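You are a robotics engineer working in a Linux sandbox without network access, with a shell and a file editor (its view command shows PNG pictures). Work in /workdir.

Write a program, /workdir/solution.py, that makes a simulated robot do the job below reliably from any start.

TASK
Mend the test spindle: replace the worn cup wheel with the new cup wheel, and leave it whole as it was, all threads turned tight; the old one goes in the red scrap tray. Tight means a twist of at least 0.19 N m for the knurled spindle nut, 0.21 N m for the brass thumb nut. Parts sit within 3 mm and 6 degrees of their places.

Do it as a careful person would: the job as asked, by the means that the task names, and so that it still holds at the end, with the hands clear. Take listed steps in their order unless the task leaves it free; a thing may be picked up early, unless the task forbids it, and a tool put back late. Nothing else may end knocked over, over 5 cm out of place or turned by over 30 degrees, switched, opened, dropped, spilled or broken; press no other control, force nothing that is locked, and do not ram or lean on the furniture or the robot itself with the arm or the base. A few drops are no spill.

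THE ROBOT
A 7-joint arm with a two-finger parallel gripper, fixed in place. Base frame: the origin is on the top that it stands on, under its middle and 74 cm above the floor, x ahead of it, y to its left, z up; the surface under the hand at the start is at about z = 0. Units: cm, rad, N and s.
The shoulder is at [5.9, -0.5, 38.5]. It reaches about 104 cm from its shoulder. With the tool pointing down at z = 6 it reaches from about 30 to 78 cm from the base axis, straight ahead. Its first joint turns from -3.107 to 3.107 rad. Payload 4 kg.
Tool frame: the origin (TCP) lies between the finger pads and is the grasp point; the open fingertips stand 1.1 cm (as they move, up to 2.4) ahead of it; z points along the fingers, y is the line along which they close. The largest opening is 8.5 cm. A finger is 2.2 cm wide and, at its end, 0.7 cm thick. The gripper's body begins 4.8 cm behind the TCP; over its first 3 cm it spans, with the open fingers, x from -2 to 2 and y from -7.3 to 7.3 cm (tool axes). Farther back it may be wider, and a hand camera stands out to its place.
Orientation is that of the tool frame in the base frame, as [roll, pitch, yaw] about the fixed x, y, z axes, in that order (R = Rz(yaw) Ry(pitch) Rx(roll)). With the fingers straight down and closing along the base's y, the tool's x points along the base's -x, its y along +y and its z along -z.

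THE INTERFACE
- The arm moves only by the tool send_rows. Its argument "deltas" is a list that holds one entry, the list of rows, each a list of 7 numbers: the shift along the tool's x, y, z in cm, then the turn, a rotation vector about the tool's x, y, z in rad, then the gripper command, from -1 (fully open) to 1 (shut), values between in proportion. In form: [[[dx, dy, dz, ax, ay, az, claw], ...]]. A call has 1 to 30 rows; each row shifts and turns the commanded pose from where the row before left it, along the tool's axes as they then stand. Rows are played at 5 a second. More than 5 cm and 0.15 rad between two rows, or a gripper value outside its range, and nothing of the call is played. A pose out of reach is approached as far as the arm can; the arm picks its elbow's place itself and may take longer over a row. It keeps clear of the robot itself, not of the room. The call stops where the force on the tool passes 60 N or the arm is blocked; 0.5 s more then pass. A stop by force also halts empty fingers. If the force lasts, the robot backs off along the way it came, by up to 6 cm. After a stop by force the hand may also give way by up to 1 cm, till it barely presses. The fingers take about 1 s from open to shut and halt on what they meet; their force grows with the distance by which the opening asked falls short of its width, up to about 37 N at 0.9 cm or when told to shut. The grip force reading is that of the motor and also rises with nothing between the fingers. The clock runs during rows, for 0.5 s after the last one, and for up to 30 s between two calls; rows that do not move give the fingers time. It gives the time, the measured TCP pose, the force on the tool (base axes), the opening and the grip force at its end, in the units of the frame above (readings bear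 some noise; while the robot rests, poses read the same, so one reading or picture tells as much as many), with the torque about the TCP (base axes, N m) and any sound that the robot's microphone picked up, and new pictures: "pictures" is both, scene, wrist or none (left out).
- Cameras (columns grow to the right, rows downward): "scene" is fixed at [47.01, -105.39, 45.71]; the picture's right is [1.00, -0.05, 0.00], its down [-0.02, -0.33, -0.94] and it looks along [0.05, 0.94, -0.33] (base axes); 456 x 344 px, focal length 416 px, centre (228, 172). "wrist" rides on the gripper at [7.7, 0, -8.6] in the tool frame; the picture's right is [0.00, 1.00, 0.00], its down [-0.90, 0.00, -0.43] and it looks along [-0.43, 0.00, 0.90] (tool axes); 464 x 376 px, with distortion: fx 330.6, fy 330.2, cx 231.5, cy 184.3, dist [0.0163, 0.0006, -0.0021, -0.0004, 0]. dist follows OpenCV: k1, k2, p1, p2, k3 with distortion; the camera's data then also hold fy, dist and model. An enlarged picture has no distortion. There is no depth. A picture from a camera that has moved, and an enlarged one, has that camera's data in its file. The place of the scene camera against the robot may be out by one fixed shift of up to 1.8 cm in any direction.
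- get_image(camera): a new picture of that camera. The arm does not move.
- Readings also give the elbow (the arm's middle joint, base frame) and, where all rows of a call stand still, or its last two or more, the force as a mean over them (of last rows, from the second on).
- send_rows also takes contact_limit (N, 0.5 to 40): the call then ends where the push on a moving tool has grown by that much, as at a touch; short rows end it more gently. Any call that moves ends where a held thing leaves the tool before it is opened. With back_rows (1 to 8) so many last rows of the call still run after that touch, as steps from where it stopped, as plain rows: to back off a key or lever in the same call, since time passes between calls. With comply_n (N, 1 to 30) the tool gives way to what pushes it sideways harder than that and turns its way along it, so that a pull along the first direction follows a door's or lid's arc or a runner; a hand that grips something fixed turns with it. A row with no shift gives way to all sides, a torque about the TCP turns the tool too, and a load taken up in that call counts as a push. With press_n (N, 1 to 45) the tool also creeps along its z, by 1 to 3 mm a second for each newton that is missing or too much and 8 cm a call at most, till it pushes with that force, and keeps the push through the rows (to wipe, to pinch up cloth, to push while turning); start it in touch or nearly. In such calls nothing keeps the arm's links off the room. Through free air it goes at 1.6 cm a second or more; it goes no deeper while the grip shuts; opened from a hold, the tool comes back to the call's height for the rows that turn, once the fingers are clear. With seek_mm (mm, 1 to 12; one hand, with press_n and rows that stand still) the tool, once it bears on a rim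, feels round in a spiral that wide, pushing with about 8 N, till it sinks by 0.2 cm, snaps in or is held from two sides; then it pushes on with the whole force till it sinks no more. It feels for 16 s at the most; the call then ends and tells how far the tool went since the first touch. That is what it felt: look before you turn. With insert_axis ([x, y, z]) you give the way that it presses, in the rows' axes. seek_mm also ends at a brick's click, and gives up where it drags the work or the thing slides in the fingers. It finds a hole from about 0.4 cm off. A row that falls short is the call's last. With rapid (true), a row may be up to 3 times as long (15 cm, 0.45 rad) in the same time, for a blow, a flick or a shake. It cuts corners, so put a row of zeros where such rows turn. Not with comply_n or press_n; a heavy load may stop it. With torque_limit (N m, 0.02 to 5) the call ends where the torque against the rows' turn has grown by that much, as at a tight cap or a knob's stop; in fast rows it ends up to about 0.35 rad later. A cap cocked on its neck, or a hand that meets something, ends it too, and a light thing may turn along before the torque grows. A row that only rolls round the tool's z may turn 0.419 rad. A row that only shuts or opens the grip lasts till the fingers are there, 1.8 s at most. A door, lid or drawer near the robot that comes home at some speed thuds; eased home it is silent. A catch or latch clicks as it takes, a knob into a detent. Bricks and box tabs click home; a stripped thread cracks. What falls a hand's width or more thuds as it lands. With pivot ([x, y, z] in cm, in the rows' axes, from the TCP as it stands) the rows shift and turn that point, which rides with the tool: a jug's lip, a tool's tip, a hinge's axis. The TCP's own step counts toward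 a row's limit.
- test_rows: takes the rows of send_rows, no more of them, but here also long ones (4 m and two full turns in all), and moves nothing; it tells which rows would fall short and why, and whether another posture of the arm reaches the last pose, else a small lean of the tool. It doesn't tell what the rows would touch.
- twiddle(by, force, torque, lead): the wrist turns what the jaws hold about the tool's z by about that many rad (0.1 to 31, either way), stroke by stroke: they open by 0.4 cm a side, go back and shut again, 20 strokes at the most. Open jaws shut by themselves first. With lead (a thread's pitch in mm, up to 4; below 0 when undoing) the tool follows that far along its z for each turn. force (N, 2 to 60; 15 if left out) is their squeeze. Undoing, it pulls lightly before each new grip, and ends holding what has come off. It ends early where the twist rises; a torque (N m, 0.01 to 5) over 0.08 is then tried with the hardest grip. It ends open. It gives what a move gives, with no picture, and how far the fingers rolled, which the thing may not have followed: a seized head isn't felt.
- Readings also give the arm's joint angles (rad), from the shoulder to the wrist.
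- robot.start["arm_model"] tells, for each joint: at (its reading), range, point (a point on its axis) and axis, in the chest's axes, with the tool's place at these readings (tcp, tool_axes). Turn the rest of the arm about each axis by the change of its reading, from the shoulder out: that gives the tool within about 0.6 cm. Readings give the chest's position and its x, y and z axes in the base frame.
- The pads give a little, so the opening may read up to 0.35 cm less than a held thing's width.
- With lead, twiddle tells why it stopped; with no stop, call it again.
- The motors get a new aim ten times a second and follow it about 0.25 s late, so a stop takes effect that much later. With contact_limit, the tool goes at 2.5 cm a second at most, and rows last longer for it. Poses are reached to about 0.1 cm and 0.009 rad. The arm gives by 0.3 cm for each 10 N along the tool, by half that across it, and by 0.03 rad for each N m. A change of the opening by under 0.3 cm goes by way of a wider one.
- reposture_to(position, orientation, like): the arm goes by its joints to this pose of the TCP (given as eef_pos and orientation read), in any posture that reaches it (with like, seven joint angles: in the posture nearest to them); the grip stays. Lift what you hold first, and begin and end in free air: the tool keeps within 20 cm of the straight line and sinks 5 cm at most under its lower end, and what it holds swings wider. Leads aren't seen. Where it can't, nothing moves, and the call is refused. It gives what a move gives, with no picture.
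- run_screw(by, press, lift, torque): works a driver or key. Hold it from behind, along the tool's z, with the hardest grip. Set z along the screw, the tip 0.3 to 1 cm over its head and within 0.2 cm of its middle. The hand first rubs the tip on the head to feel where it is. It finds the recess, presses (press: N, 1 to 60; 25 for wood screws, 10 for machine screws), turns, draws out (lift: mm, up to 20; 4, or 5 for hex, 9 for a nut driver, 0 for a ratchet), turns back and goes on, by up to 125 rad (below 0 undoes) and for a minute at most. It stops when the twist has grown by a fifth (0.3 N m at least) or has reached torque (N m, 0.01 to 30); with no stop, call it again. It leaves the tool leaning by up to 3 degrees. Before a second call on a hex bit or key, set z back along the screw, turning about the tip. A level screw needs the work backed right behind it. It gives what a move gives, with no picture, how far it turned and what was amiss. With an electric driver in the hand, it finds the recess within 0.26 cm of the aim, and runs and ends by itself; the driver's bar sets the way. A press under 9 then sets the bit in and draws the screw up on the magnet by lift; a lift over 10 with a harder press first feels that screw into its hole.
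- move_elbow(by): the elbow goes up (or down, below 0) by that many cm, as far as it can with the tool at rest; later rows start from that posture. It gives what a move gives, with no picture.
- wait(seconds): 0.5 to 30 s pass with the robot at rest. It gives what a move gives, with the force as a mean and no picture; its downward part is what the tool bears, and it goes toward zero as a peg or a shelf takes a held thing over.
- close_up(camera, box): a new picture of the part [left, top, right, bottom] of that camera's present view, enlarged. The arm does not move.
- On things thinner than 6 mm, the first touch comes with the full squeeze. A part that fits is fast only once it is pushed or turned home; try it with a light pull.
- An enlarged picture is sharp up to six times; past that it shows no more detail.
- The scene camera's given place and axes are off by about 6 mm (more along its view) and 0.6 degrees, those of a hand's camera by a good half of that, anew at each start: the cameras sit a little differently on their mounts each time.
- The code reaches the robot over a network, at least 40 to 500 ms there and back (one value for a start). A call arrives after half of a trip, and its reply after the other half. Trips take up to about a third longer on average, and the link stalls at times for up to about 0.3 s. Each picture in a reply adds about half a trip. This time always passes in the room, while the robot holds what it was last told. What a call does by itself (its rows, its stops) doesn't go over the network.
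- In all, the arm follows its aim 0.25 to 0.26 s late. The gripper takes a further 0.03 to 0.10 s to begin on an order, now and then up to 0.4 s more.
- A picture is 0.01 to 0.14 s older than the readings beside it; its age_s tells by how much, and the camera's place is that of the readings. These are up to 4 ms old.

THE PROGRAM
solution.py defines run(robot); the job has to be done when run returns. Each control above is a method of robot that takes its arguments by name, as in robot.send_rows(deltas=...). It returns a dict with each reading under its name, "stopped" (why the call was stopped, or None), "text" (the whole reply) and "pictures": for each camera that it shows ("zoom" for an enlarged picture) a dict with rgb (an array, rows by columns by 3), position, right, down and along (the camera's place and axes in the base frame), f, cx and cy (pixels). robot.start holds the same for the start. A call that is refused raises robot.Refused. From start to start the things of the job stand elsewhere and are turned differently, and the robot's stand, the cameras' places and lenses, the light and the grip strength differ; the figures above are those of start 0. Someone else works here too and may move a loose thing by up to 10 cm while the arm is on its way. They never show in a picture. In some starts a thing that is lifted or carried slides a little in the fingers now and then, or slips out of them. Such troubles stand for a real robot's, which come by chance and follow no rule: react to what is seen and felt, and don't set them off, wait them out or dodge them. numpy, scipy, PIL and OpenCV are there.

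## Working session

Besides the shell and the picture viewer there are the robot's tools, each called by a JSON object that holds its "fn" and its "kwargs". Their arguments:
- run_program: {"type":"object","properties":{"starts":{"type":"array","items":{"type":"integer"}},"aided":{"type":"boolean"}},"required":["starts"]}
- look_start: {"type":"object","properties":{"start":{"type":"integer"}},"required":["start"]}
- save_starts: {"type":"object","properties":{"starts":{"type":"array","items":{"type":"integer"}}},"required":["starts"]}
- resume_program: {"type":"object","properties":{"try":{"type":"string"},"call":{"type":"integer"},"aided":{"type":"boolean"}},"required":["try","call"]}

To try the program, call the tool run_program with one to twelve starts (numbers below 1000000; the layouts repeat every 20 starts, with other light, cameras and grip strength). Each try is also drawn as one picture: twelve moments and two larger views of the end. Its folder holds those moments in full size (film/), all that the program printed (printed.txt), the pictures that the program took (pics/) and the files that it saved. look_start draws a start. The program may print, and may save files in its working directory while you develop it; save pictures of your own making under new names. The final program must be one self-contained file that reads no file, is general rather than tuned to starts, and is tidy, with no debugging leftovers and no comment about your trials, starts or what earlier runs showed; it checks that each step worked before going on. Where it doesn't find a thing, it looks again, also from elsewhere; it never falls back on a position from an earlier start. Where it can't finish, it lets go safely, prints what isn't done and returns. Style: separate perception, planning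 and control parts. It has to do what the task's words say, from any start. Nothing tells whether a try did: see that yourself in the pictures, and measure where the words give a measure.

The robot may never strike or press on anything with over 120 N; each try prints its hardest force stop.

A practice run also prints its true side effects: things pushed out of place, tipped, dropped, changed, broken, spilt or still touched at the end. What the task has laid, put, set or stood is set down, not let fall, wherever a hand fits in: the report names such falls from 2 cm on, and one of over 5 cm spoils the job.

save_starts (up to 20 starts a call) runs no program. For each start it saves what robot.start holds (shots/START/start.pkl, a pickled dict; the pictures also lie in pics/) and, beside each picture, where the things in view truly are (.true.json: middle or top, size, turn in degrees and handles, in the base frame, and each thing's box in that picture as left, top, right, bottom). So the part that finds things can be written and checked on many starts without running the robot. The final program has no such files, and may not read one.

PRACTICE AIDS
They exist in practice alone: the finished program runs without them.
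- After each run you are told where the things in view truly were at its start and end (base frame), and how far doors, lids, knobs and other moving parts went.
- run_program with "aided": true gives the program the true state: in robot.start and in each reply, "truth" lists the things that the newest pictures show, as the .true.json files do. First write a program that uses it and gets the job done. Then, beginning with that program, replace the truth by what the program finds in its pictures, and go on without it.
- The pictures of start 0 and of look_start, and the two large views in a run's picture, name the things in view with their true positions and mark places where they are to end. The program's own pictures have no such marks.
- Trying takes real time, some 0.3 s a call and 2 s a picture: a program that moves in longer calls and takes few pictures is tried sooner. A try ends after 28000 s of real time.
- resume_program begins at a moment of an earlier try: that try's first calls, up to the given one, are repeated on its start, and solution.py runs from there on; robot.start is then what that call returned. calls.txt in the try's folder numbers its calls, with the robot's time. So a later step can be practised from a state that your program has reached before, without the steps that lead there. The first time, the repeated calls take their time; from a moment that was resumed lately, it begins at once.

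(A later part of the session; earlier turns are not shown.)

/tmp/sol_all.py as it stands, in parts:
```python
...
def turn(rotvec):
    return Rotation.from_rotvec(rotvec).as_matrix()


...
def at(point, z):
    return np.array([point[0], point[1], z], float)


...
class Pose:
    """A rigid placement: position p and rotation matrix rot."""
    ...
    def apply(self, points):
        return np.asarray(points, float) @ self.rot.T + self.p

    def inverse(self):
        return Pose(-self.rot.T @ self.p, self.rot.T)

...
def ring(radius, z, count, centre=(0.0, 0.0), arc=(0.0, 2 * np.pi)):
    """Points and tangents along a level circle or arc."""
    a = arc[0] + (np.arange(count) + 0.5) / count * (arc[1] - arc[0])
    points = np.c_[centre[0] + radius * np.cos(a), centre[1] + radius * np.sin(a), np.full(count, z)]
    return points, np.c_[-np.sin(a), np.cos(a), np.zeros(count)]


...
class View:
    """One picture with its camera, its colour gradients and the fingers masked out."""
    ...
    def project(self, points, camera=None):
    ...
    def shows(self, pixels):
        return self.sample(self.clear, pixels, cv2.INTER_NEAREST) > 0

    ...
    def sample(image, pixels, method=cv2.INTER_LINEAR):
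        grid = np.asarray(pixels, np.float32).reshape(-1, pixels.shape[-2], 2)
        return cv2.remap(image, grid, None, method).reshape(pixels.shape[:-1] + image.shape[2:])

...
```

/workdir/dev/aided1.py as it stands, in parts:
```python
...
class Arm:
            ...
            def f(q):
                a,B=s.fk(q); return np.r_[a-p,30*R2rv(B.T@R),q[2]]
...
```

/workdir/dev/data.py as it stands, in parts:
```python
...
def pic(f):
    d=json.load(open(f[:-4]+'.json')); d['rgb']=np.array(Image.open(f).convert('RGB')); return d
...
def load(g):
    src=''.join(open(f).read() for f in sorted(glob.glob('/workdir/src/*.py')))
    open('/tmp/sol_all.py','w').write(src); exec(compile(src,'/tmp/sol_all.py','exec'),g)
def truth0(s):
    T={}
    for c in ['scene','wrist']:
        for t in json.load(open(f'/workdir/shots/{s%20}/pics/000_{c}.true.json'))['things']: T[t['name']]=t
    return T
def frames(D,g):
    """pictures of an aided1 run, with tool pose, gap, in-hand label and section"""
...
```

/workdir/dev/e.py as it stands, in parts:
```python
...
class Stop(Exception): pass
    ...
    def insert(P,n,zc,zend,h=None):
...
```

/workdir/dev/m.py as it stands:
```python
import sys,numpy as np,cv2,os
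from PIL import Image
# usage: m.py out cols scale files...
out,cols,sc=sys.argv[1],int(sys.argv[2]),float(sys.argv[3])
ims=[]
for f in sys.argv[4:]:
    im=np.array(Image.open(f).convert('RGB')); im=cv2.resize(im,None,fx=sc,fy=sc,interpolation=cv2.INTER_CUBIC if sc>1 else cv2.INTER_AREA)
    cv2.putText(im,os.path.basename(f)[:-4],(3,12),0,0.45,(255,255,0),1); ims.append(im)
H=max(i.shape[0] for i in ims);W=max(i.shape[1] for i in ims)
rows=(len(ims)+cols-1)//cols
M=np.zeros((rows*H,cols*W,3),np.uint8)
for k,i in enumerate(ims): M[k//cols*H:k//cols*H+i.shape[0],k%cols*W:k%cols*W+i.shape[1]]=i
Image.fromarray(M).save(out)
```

View /workdir/dev/a.png

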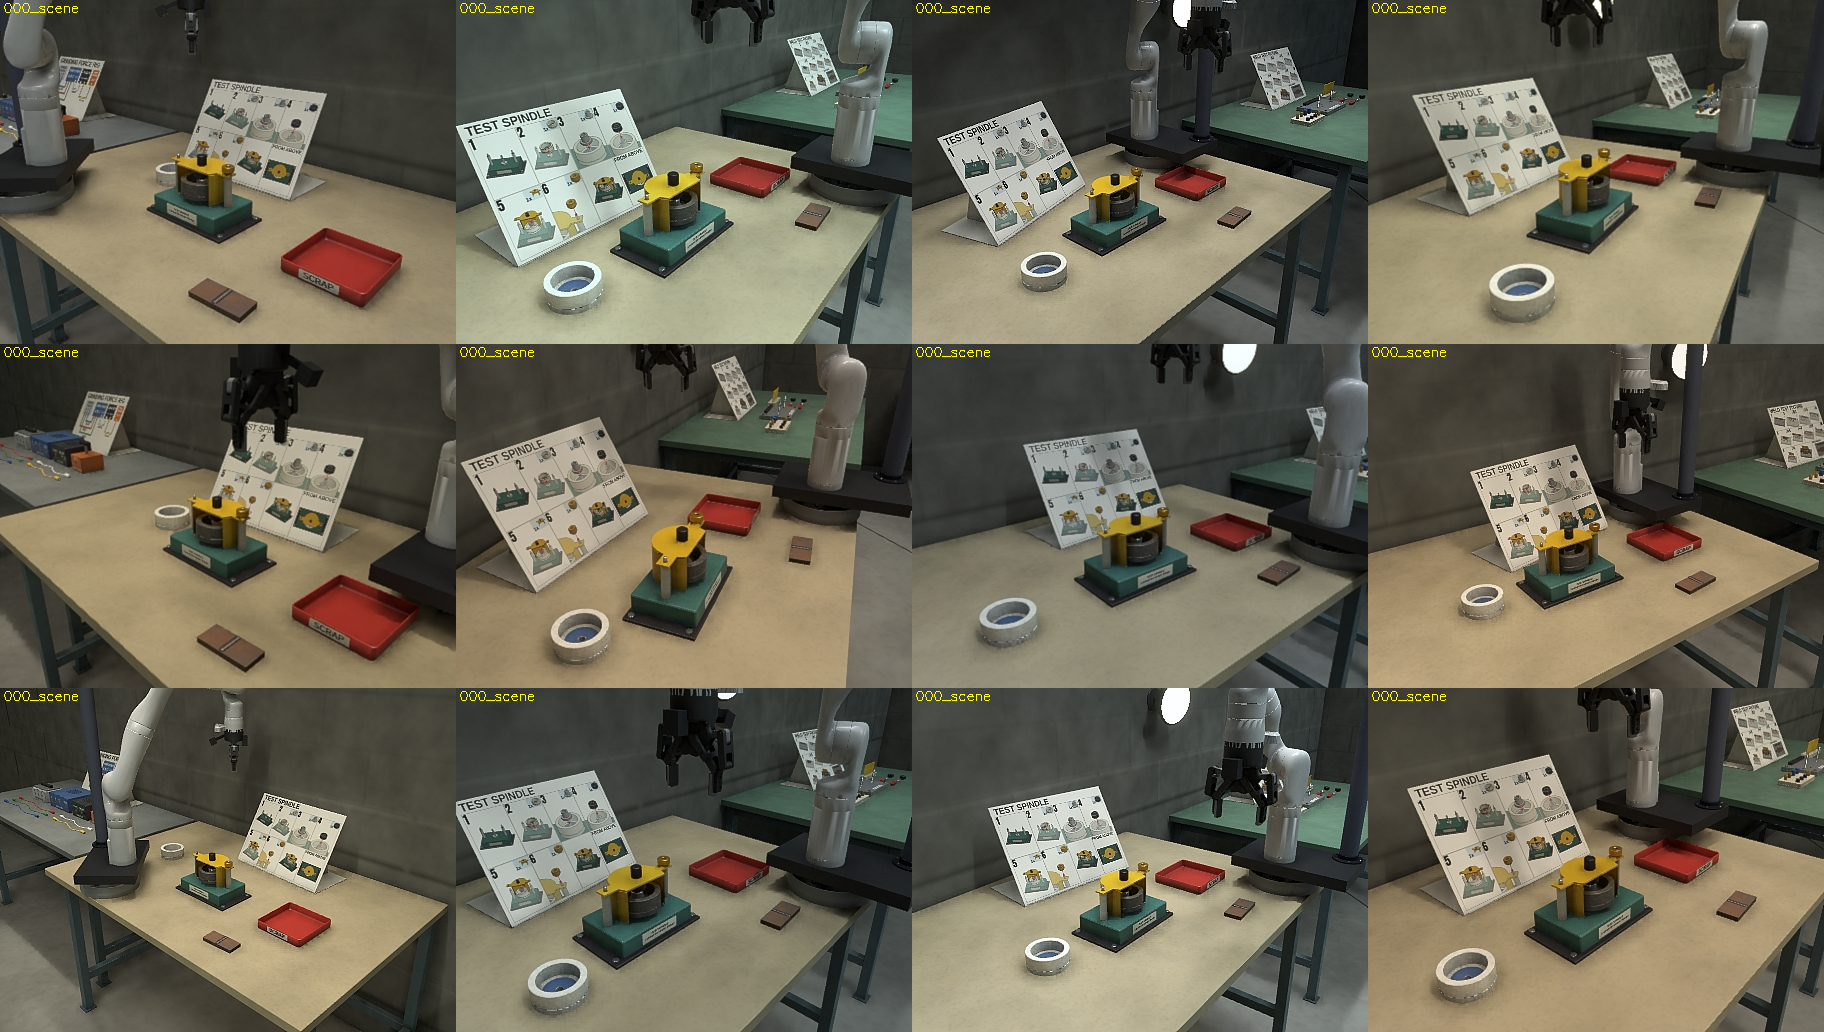

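View /workdir/dev/b.png

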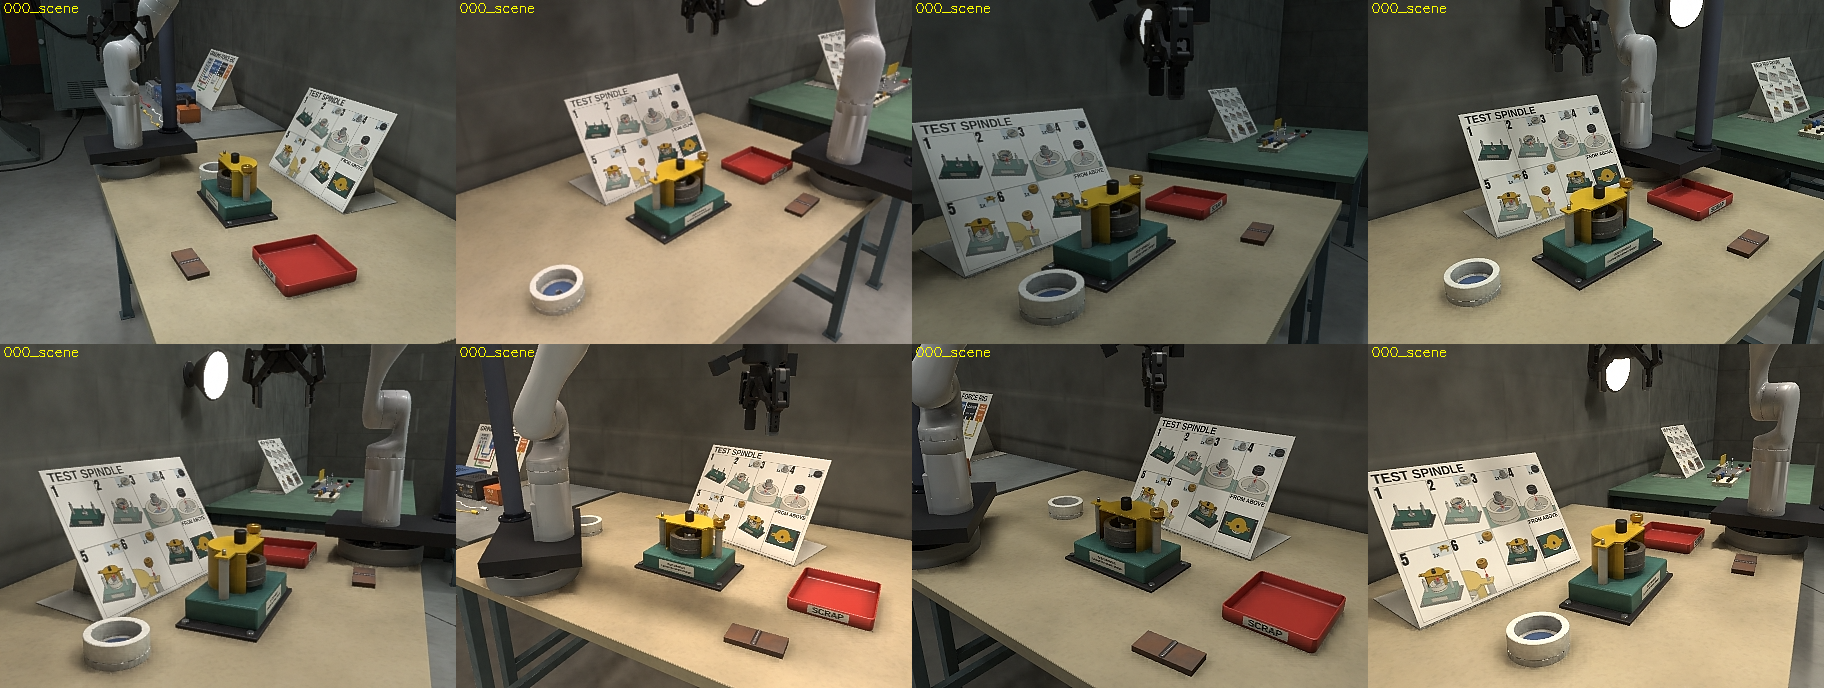

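```bash
cd /workdir && P=runs/012_start3/pics; python dev/m.py dev/a.png 6 0.68 $(ls $P/*.png | grep -v scene | head -42);  python dev/m.py dev/b.png 7 0.6 $(ls $P/*.png | grep -v scene | tail -n +43)
```

```text
(no output)
```

View /workdir/dev/a.png

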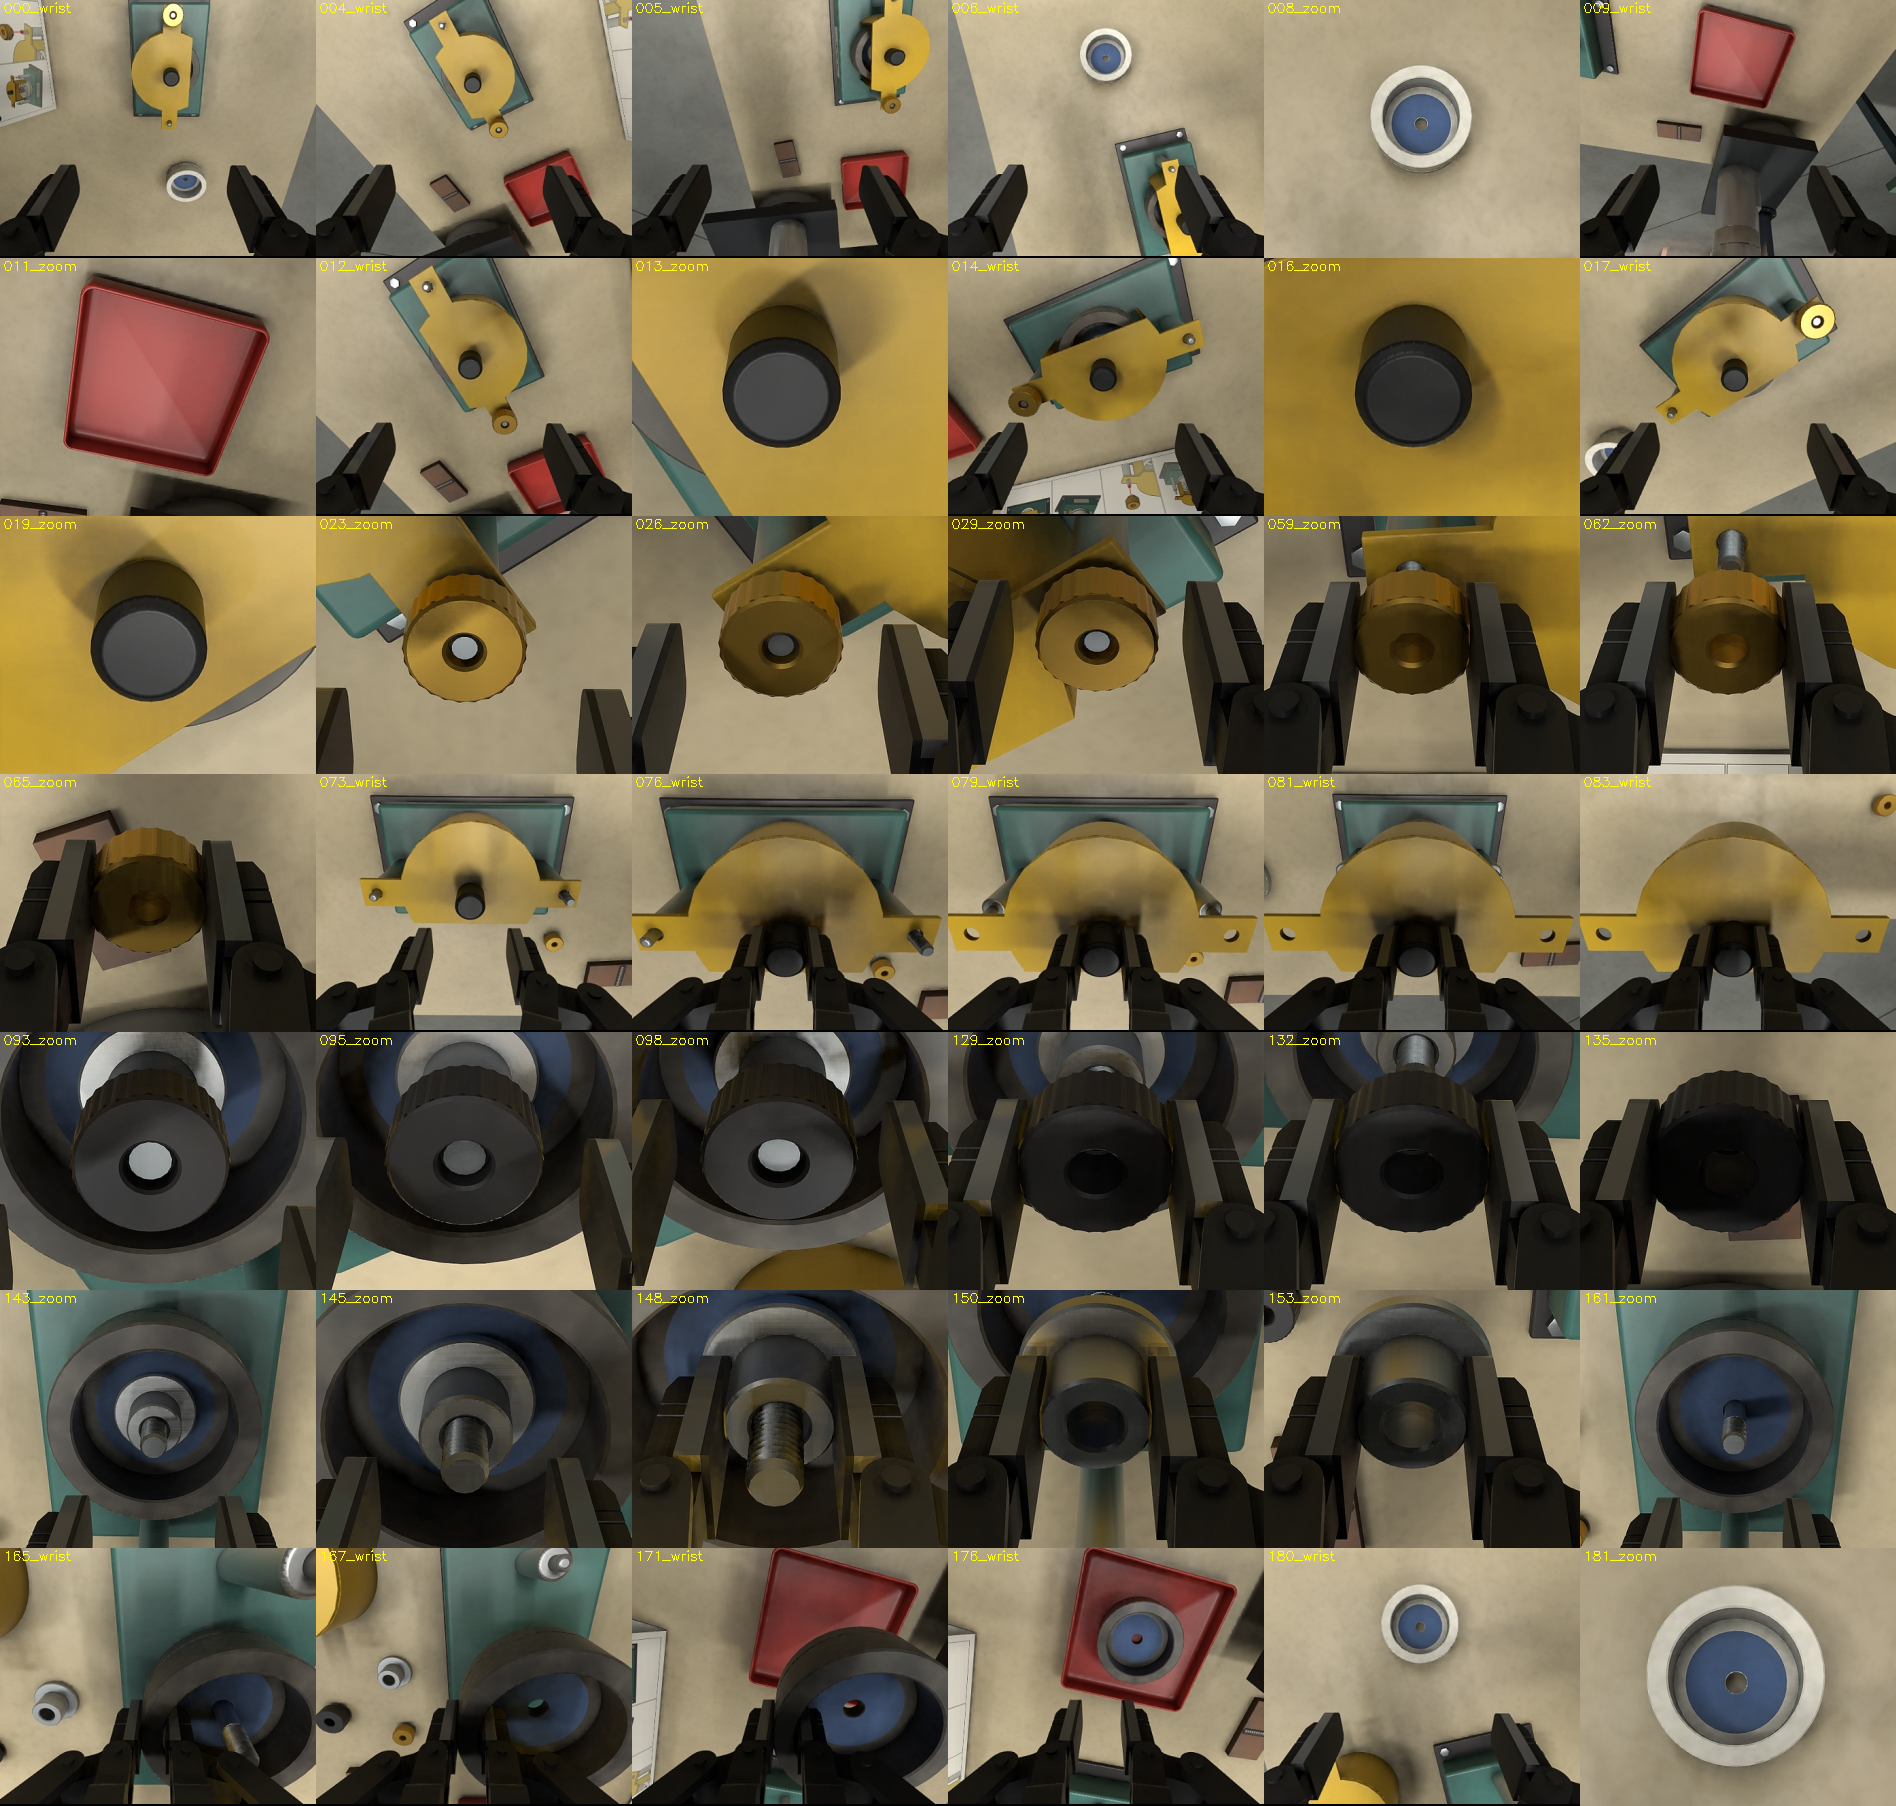

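View /workdir/dev/b.png

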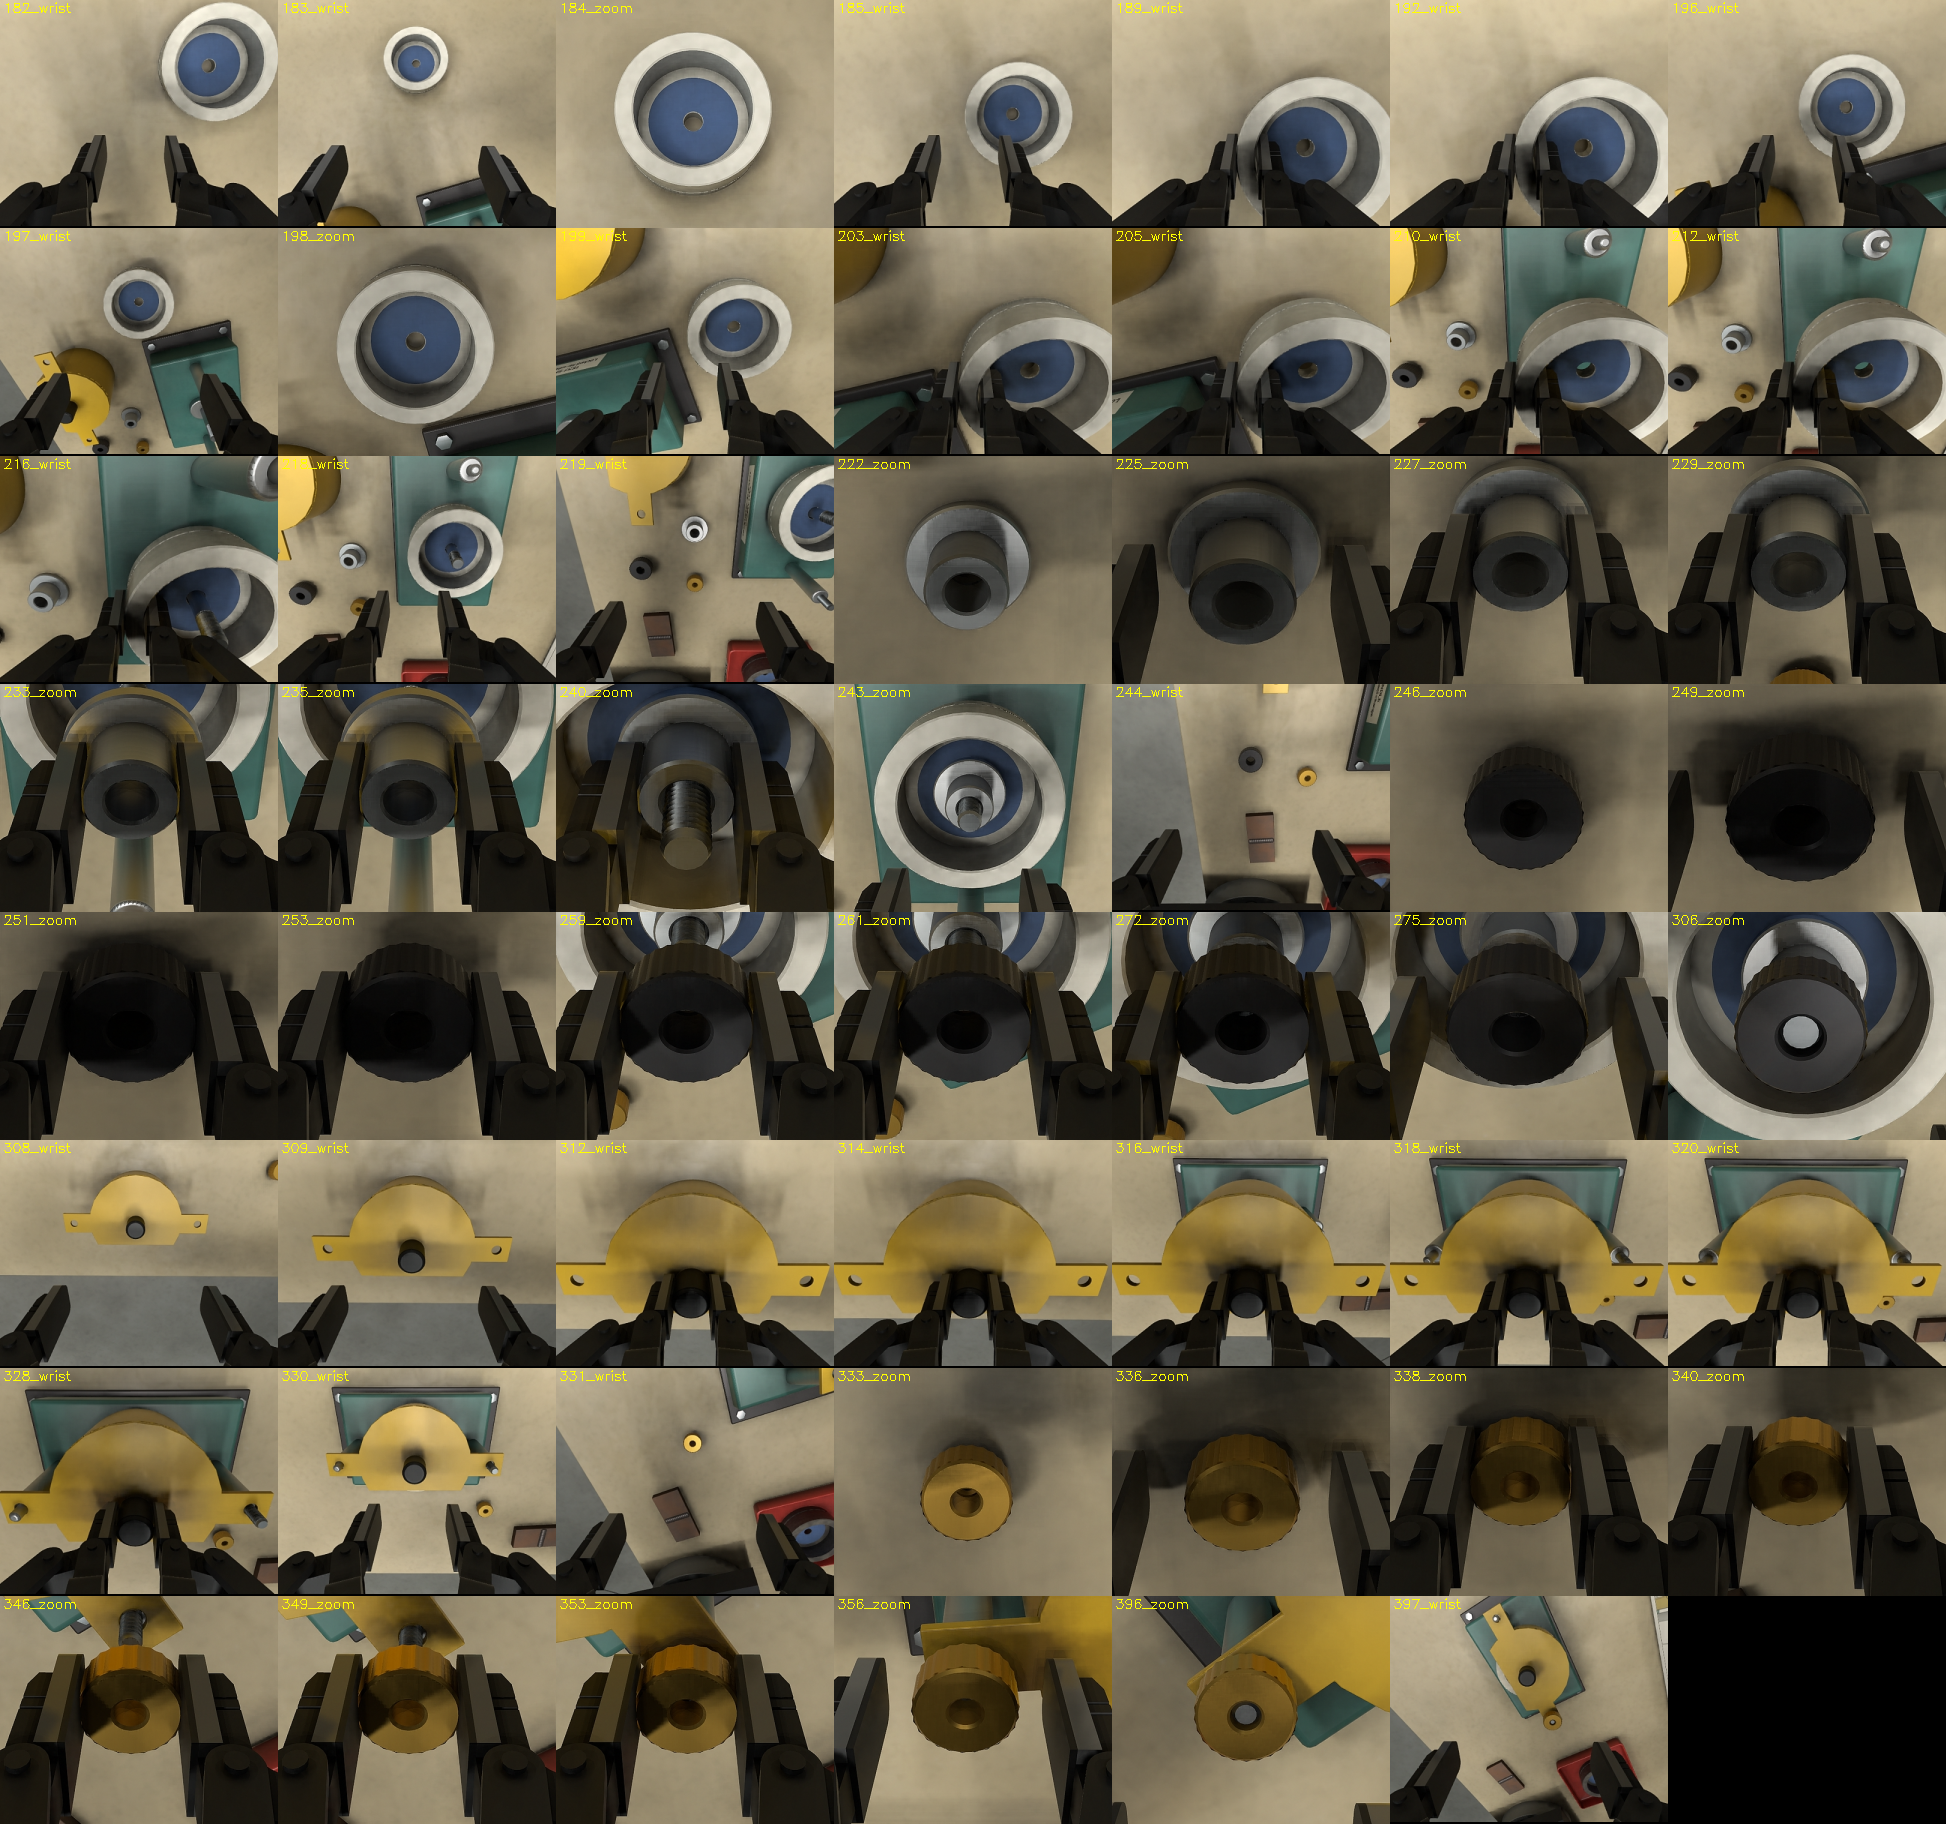

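```bash
cd /workdir && cat > dev/t4.py <<'E'
import sys,pickle; sys.path.insert(0,'dev')
from data import *; load(globals())
for s in range(20):
    T=truth0(s); o=np.array(T['worn cup wheel']['centre']); y=np.radians(T['guard hood']['yaw'] if 'guard hood' in T else [t for k,t in T.items() if 'hood' in k][0]['yaw']); F=Pose(at(o,0),turn([0,0,y])).inverse()
    if s==0: print({k:{a:b for a,b in t.items() if a!='name'} for k,t in T.items()})
    print(s,o,round(np.degrees(y)),{k[:8]:F.apply(t.get('centre') or t.get('top')).round(1).tolist() for k,t in T.items() if not any(w in k for w in('worn','hood','brass','knurl','flange'))})
E
python dev/t4.py | cut -c1-1800; ls runs/012_start3; tail -c 600 runs/012_start3/calls.txt; python - <<'E'
import pickle
d=pickle.load(open('/workdir/shots/3/start.pkl','rb'))
print({k:(v if k not in('pictures','arm_model') else '') for k,v in d.items()}); print({k:v for k,v in d['pictures']['wrist'].items() if k!='rgb'})
E
```

```text
{'new cup wheel': {'centre': [37.1, 10.9, 2.0], 'size': [10.0, 10.0, 4.0], 'yaw': -85.0, 'tilt': 0, 'foot_top_z': [0.0, 4.0], 'handles': [[32.7, 10.5, 3.2]], 'box': [152, -10, 240, 81]}, 'wheel flange': {'centre': [46.0, -13.4, 8.5], 'size': [4.0, 4.2, 2.6], 'yaw': -45.0, 'tilt': 0, 'foot_top_z': [7.2, 9.8]}, 'wheel hood': {'centre': [47.1, -12.3, 10.5], 'size': [19.0, 9.2, 10.3], 'yaw': -45.0, 'tilt': 0, 'foot_top_z': [5.3, 15.6], 'box': [-6, 59, 50, 181]}, 'knurled spindle nut': {'centre': [46.0, -13.4, 10.9], 'size': [3.6, 3.6, 2.1], 'yaw': -45.0, 'tilt': 0, 'foot_top_z': [9.8, 11.9]}, 'brass thumb nut': {'centre': [51.8, -19.2, 13.9], 'size': [2.8, 2.8, 1.8], 'yaw': -45.0, 'tilt': 0, 'foot_top_z': [13.0, 14.8]}, 'worn cup wheel': {'centre': [46.0, -13.4, 8.0], 'size': [10.0, 10.0, 4.0], 'yaw': -45.0, 'tilt':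 0, 'foot_top_z': [6.0, 10.0], 'handles': [[42.9, -16.5, 9.2]]}, 'scrap': {'top': [72.5, -37.8, 0.4], 'size': [16.4, 16.4], 'yaw': -45.0}, 'spindle leaflet': {'centre': [60.5, 15.7, 13.3], 'size': [42.0, 19.3, 26.5], 'yaw': -45.0, 'tilt': 0, 'foot_top_z': [0.0, 26.5], 'box': [108, 49, 469, 378]}}
0 [ 46.  -13.4   8. ] -45 {'new cup ': [-23.5, 10.9, 2.0], 'scrap': [36.0, 1.5, 0.4], 'spindle ': [-10.3, 30.8, 13.3]}
1 [ 48.  -23.1   8. ] 180 {'new cup ': [-25.6, 2.5, 2.0], 'scrap': [36.0, 1.5, 0.4]}
2 [48.  26.9  8. ] 180 {'new cup ': [-27.2, -4.3, 2.0], 'scrap': [36.0, 1.5, 0.4], 'welded t': [26.0, -21.0, 0.7], 'red scra': [36.0, 1.5, 1.5]}
3 [ 48.  -23.1   8. ] 180 {'new cup ': [-30.1, -5.2, 2.0], 'scrap': [36.0, 1.5, 0.4], 'spindle ': [10.9, 33.0, 13.3]}
4 [48.  26.9  8. ] 180 {'new cup ': [-24.8, 4.9, 2.0], 'scrap': [36.0, 1.5, 0.4], 'welded t': [26.0, -21.0, 0.7], 'red scra': [36.0, 1.5, 1.5]}
5 [ 53.  -23.1   8. ] 180 {'new cup ': [-20.4, 11.1, 2.0], 'scrap': [36.0, 1.5, 0.4], 'spindle ': [10.1, 35.0, 13.3], 'red scra': [36.0, 1.5, 1.5]}
6 [ 48.  -23.1   8. ] -180 {'new cup ': [-31.2, -1.4, 2.0], 'scrap': [36.0, 1.5, 0.4], 'spindle ': [13.7, 35.2, 13.3]}
7 [48.  26.9  8. ] 180 {'new cup ': [-24.0, 2.1, 2.0], 'scrap': [36.0, 1.5, 0.4], 'welded t': [26.0, -21.0, 0.7], 'red scra': [36.0, 1.5, 1.5], 'spindle ': [8.2, 27.6, 13.3]}
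8 [39.  -6.3  8. ] -45 {'new cup ': [-37.9, 11.9, 2.0], 'scrap': [36.0, 1.5, 0.4], 'spindle ': [7.1, 36.3, 13.3]}
9 [ 48.  -23.1   8. ] 180 {'new cup ': [-23.3, -5.0, 2.0], 'scrap': [36.0, 1.5, 0.4], 'welded t': [26.0, -21.0, 0.7]}
10 [ 53.  -23.1   8. ] 180 {'new cup ': [-25.1, 2.2, 2.0], 'scrap': [36.0, 1.5, 0.4]}
11 [53.  21.9  8. ] 180 {'new cup ': [-28.4, 3.5, 2.0], 'scrap': [36.0, 1.5, 0.4]}
12 [42.  23.1  8. ] 0 {'new cup ': [-22.2, 1.8, 2.0], 'scrap': [36.0, 1.5, 0.4]}
13 [ 48.  -23.1   8. ] 180 {'new cup ': [-38.4, -5.0, 2.0], 'scrap': [36.0, 1.5, 0.4], 'spindle ': [8.7, 26.1, 13.3]}
14 [48.7 10.7  8. ] 45 {'new cup ': [-20.2, -2.8, 2.0], 'scrap': [36.0, 1.5, 0.4]}
15 [48.  26.9  8. ] 180 {'new cup ': [-26.4, 6.6, 2.0], 'scrap': [36.0, 1.5, 0.4], 'spindle ': [9.0, 28.2, 13.3]}
16 [ 48.  -23.1   8. ] -180 {'new cup ': [-23.8, 11.4, 2.0], 'scrap': [36.0, 1.5, 0.4], 'spindle ': [6.1, 25.1, 13.3]}
17 [39.  -6.3  8. ] -45 {'new cup ': [-42.3, 6.4, 2.0], 'scrap': [36.0, 1.5, 0.4], 'welded t': [26.0, -21.0, 0.7], 'red scra': [36.0, 1.5, 1.5]}
18 [ 46.  -13.4   8. ] -45 {'new cup ': [-34.3, 13.5, 2.0], 'scrap': [36.0, 1.5, 0.4], 'spindle ': [2.0, 29.8, 13.3], 'welded t': [26.0, -20.9, 0.7]}
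19 [ 48.  -23.1   8. ] 180 {'new cup ': [-25.5, 2.8, 2.0], 'scrap': [36.0, 1.5, 0.4], 'spindle ': [-8.1, 29.6, 13.3]}
calls.txt
film
film.png
pics
printed.txt
solution.py
d_rows
322 767.1 s send_rows
323 771.4 s send_rows
324 777.6 s send_rows
325 781.8 s send_rows
326 788.1 s send_rows
327 792.3 s send_rows
328 797.8 s send_rows
329 802.0 s send_rows
330 808.1 s send_rows
331 809.2 s send_rows
332 810.5 s send_rows
333 811.9 s send_rows
334 813.2 s send_rows
335 814.5 s send_rows
336 815.8 s send_rows
337 817.1 s send_rows
338 818.5 s send_rows
339 820.6 s send_rows
340 821.9 s send_rows
341 823.2 s send_rows
342 824.5 s send_rows
343 825.8 s send_rows
344 827.1 s send_rows
345 829.2 s send_rows
346 830.7 s send_rows
347 831.0 s close_up
348 834.4 s send_rows
{'stopped': None, 'text': 'clock: 0.0\neef_pos: [48.14, -25.27, 38.68]\norientation: [3.142, 0.002, 3.142]\nforce: [0.0, -0.2, 0.6]\nmoment: [-0.01, -0.01, 0.03]\nfinger_gap: 8.51\ngrip_force: 0.0\njoint angles: [-0.216, 0.476, 0.532, 1.349, -0.239, 1.379, -2.396]\nelbow: [25.13, -4.51, 75.62]\nchest position: [0.01, -0.0, 38.48]\nchest axes: [[1.0, -0.0002, 0.0], [0.0002, 1.0, 0.0], [0.0, 0.0, 1.0]]', 'clock': 0.0, 'eef_pos': [48.14, -25.27, 38.68], 'orientation': [3.142, 0.002, 3.142], 'force': [0.0, -0.2, 0.6], 'moment': [-0.01, -0.01, 0.03], 'finger_gap': 8.51, 'grip_force': 0.0, 'joint angles': [-0.216, 0.476, 0.532, 1.349, -0.239, 1.379, -2.396], 'elbow': [25.13, -4.51, 75.62], 'chest position': [0.01, -0.0, 38.48], 'chest axes': [[1.0, -0.0002, 0.0], [0.0002, 1.0, 0.0], [0.0, 0.0, 1.0]], 'pictures': '', 'arm_model': ''}
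{'position': array([ 40.4 , -25.25,  47.29]), 'right': array([ 7.0e-04,  1.0e+00, -1.2e-03]), 'down': array([ 9.021e-01, -2.000e-04,  4.316e-01]), 'along': array([ 0.4316, -0.0013, -0.9021]), 'f': 330.6, 'cx': 231.5, 'cy': 184.3, 'fy': 330.2, 'dist': array([ 0.0163,  0.0006, -0.0021, -0.0004,  0.    ]), 'model': 'radial', 'age_s': 0.078}
```

```bash
cd /workdir && cat > dev/t4.py <<'E'
import sys,pickle; sys.path.insert(0,'dev')
from data import *; load(globals())
runs=sorted(glob.glob('runs/01[12]_start*'))
def uv(c): 
    c=np.log(np.array(c)+8.); return np.array([c[0]-c[1],c[2]-c[1],c[1]])
for D in runs:
    s=int(D.split('start')[1]); F=frames(D,globals()); T=truth0(s); o=at(T['worn cup wheel']['centre'],0); S=Pose(o,turn([0,0,np.radians(T['wheel hood']['yaw'])]))
    V=[View(pic(f['f']),tool=f['tool'],gap=f['gap']) for f in F if f['sec']=='SURVEY' and 'wrist' in f['f']]
    def col(v,P):
        px=v.project(np.atleast_2d(P)); ok=v.shows(px)
        return uv(np.median(v.sample(v.rgb,px)[ok],axis=0)) if ok.any() else np.full(3,np.nan)
    tab=col(V[1],S.apply([(x,y,0) for x in range(-10,11,4) for y in (-14,-18,-22)]))
    hood=np.array([col(v,S.apply([(3,2,13),(-3,2,13),(0,4,13)])) for v in (V[0],*V[-3:])])-tab
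    teal=col(V[0],S.apply([(x,y,4.5) for x in(-8,8) for y in (-5,5)]))-tab
    red=col(V[3],np.array(T['scrap']['top']))-tab
    blue=col(V[2],at(T['new cup wheel']['centre'],1.2)+ring(2,0,8)[0])-tab
    white=col(V[2],at(T['new cup wheel']['centre'],4)+ring(4.4,0,8)[0])-tab
    np.set_printoptions(precision=2,floatmode='fixed')
    print(s,'tab',tab,'hood',hood[hood[:,1].argmax()],hood[:,1].min().round(2),'teal',teal,'red',red,'blue',blue,'white',white)
for s in range(0,20):
    T=truth0(s); o=at(T['worn cup wheel']['centre'],0); S=Pose(o,turn([0,0,np.radians(T['wheel hood']['yaw'])])); v=View(pic(f'shots/{s}/pics/000_scene.png'))
    tab=col(v,S.apply([(x,y,0) for x in range(-10,11,4) for y in (-14,-18,-22)]))
    print(s,tab,col(v,S.apply([(3,2,13),(-3,2,13),(0,4,13),(4,-1,13),(-4,-1,13)]))-tab,col(v,S.apply([(x,-6.7,3.5) for x in(-8,-7,7,8)]))-tab,col(v,np.array(T['scrap']['top']))-tab)
E
python dev/t4.py
```

```text
0 tab [ 0.06 -0.18  4.90] hood [ 0.10 -0.45 -0.05] -0.62 teal [-0.24  0.12 -0.26] red [ 0.44  0.13 -0.30] blue [-0.27  0.45 -0.51] white [-0.06  0.10  0.36]
12 tab [ 0.04 -0.13  5.09] hood [ 0.13 -0.50 -0.12] -0.84 teal [-0.27  0.10 -0.18] red [ 0.47  0.12 -0.36] blue [-0.28  0.44 -0.48] white [-0.05  0.09  0.33]
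13 tab [ 0.06 -0.15  5.33] hood [ 0.09 -0.43 -0.02] -0.73 teal [-0.26  0.11 -0.36] red [ 0.47  0.14 -0.47] blue [-0.28  0.45 -0.55] white [-0.06  0.12  0.22]
1 tab [ 0.09 -0.21  5.30] hood [ 0.09 -0.49 -0.01] -0.83 teal [-0.24 -0.05 -0.29] red [ 0.40  0.11 -0.30] blue [-0.28  0.44 -0.53] white [-0.07  0.12  0.23]
10 tab [ 0.06 -0.17  5.10] hood [ 0.10 -0.41  0.13] -0.79 teal [-0.25  0.11 -0.22] red [ 0.46  0.13 -0.24] blue [-0.28  0.45 -0.30] white [-0.05  0.12  0.41]
11 tab [ 0.13 -0.22  5.19] hood [ 0.10 -0.42 -0.08] -0.92 teal [-0.24 -0.07 -0.15] red [ 0.77  0.09 -0.72] blue [-0.29  0.45 -0.49] white [-0.04  0.09  0.11]
14 tab [ 0.05 -0.13  5.01] hood [ 0.09 -0.46  0.02] -0.79 teal [-0.24 -0.04 -0.08] red [ 0.48  0.13 -0.37] blue [-0.28  0.45 -0.56] white [-0.06  0.10  0.30]
17 tab [ 0.13 -0.22  5.04] hood [ 0.09 -0.38 -0.16] -0.71 teal [-0.19  0.10 -0.21] red [ 0.29  0.13 -0.10] blue [-0.28  0.45 -0.57] white [-0.06  0.11  0.24]
2 tab [ 0.06 -0.13  5.06] hood [ 0.10 -0.46 -0.25] -0.82 teal [-0.28  0.09 -0.27] red [ 0.46  0.11 -0.46] blue [-0.29  0.43 -0.51] white [-0.05  0.08  0.26]
3 tab [ 0.07 -0.18  5.08] hood [ 0.09 -0.43  0.10] -0.77 teal [-0.25 -0.04 -0.16] red [ 0.46  0.14 -0.32] blue [-0.27  0.45 -0.40] white [-0.05  0.10  0.42]
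4 tab [-0.09 -0.13  5.22] hood [ 0.10 -0.44  0.01] -0.9 teal [-0.26  0.11 -0.36] red [ 0.56  0.11 -0.50] blue [-0.28  0.46 -0.47] white [-0.05  0.11  0.35]
5 tab [ 0.16 -0.24  5.12] hood [ 0.10 -0.48 -0.09] -0.82 teal [-0.24  0.02 -0.42] red [ 0.45  0.14 -0.35] blue [-0.29  0.45 -0.50] white [-0.05  0.12  0.26]
6 tab [ 0.04 -0.13  5.01] hood [ 0.11 -0.52  0.01] -0.79 teal [-0.19  0.05 -0.38] red [ 0.42  0.15 -0.30] blue [-0.27  0.46 -0.57] white [-0.04  0.11  0.25]
7 tab [ 0.11 -0.21  5.05] hood [ 0.10 -0.49 -0.09] -0.94 teal [-0.19  0.03 -0.35] red [ 0.63  0.13 -0.58] blue [-0.27  0.47 -0.45] white [-0.05  0.12  0.36]
8 tab [ 0.08 -0.21  5.19] hood [ 0.13 -0.55 -0.09] -0.86 teal [-0.19 -0.08 -0.08] red [ 0.36  0.11 -0.19] blue [-0.28  0.43 -0.64] white [-0.04  0.08  0.16]
0 [ 0.09 -0.23  5.07] [ 0.10 -0.92 -0.00] [-0.44  0.09 -0.94] [ 0.97  0.08 -1.00]
1 [-0.01 -0.17  5.23] [ 0.12 -0.90 -0.25] [-0.38  0.07 -0.85] [ 0.79 -0.01 -1.36]
2 [ 0.05 -0.18  5.16] [ 0.11 -1.09  0.10] [-0.36  0.06 -1.09] [ 0.98  0.09 -1.02]
3 [ 0.07 -0.23  5.17] [ 0.10 -0.85 -0.10] [-0.35  0.06 -0.82] [ 0.78 -0.02 -1.44]
4 [ 0.11 -0.29  5.07] [ 0.13 -1.10  0.06] [-0.42  0.08 -0.87] [ 0.98  0.08 -1.06]
5 [ 0.12 -0.26  5.08] [ 0.13 -1.08 -0.02] [-0.07  0.16 -1.20] [ 0.96  0.07 -1.04]
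6 [ 0.03 -0.16  5.00] [ 0.12 -0.90 -0.15] [-0.48  0.08 -0.88] [ 0.83  0.01 -1.40]
7 [ 0.13 -0.27  5.11] [ 0.11 -0.81 -0.02] [-0.45  0.09 -0.82] [ 0.98  0.08 -1.09]
8 [ 0.10 -0.25  5.19] [ 0.10 -1.09  0.04] [-0.45  0.10 -0.44] [ 0.95  0.05 -0.94]
9 [ 0.03 -0.20  4.95] [ 0.12 -0.80 -0.25] [-0.12  0.14 -0.14] [ 0.96  0.11 -0.99]
10 [ 0.05 -0.18  5.23] [ 0.11 -1.05  0.07] [-0.42  0.05 -0.90] [ 0.94  0.06 -0.92]
11 [ 0.12 -0.25  5.09] [ 0.13 -1.09 -0.17] [-0.43  0.06 -0.78] [ 0.95  0.09 -0.99]
12 [ 0.06 -0.18  5.13] [ 0.13 -1.09 -0.15] [-0.32  0.05 -0.78] [ 0.96  0.06 -0.91]
13 [ 0.13 -0.20  5.25] [ 0.08 -0.95 -0.09] [-0.12  0.11 -0.71] [ 0.96  0.08 -1.09]
14 [ 0.02 -0.18  4.74] [ 0.13 -1.09 -0.29] [-0.43  0.09 -0.84] [ 0.98  0.06 -1.40]
15 [ 0.07 -0.22  5.15] [ 0.12 -0.99  0.06] [-0.42  0.07 -0.88] [ 0.96  0.06 -0.98]
16 [ 0.09 -0.20  5.12] [ 0.14 -0.96  0.00] [-0.19  0.06 -0.64] [ 0.84  0.07 -1.10]
17 [ 0.15 -0.29  5.00] [ 0.09 -0.89  0.32] [-0.48  0.12 -0.79] [ 0.91  0.10 -0.56]
18 [ 0.08 -0.21  5.05] [ 0.14 -0.95 -0.53] [-0.41  0.04 -1.05] [ 0.97  0.06 -0.99]
19 [ 0.12 -0.24  5.29] [ 0.12 -1.07 -0.15] [-0.34 -0.00 -0.95] [ 0.87 -0.03 -1.53]
```

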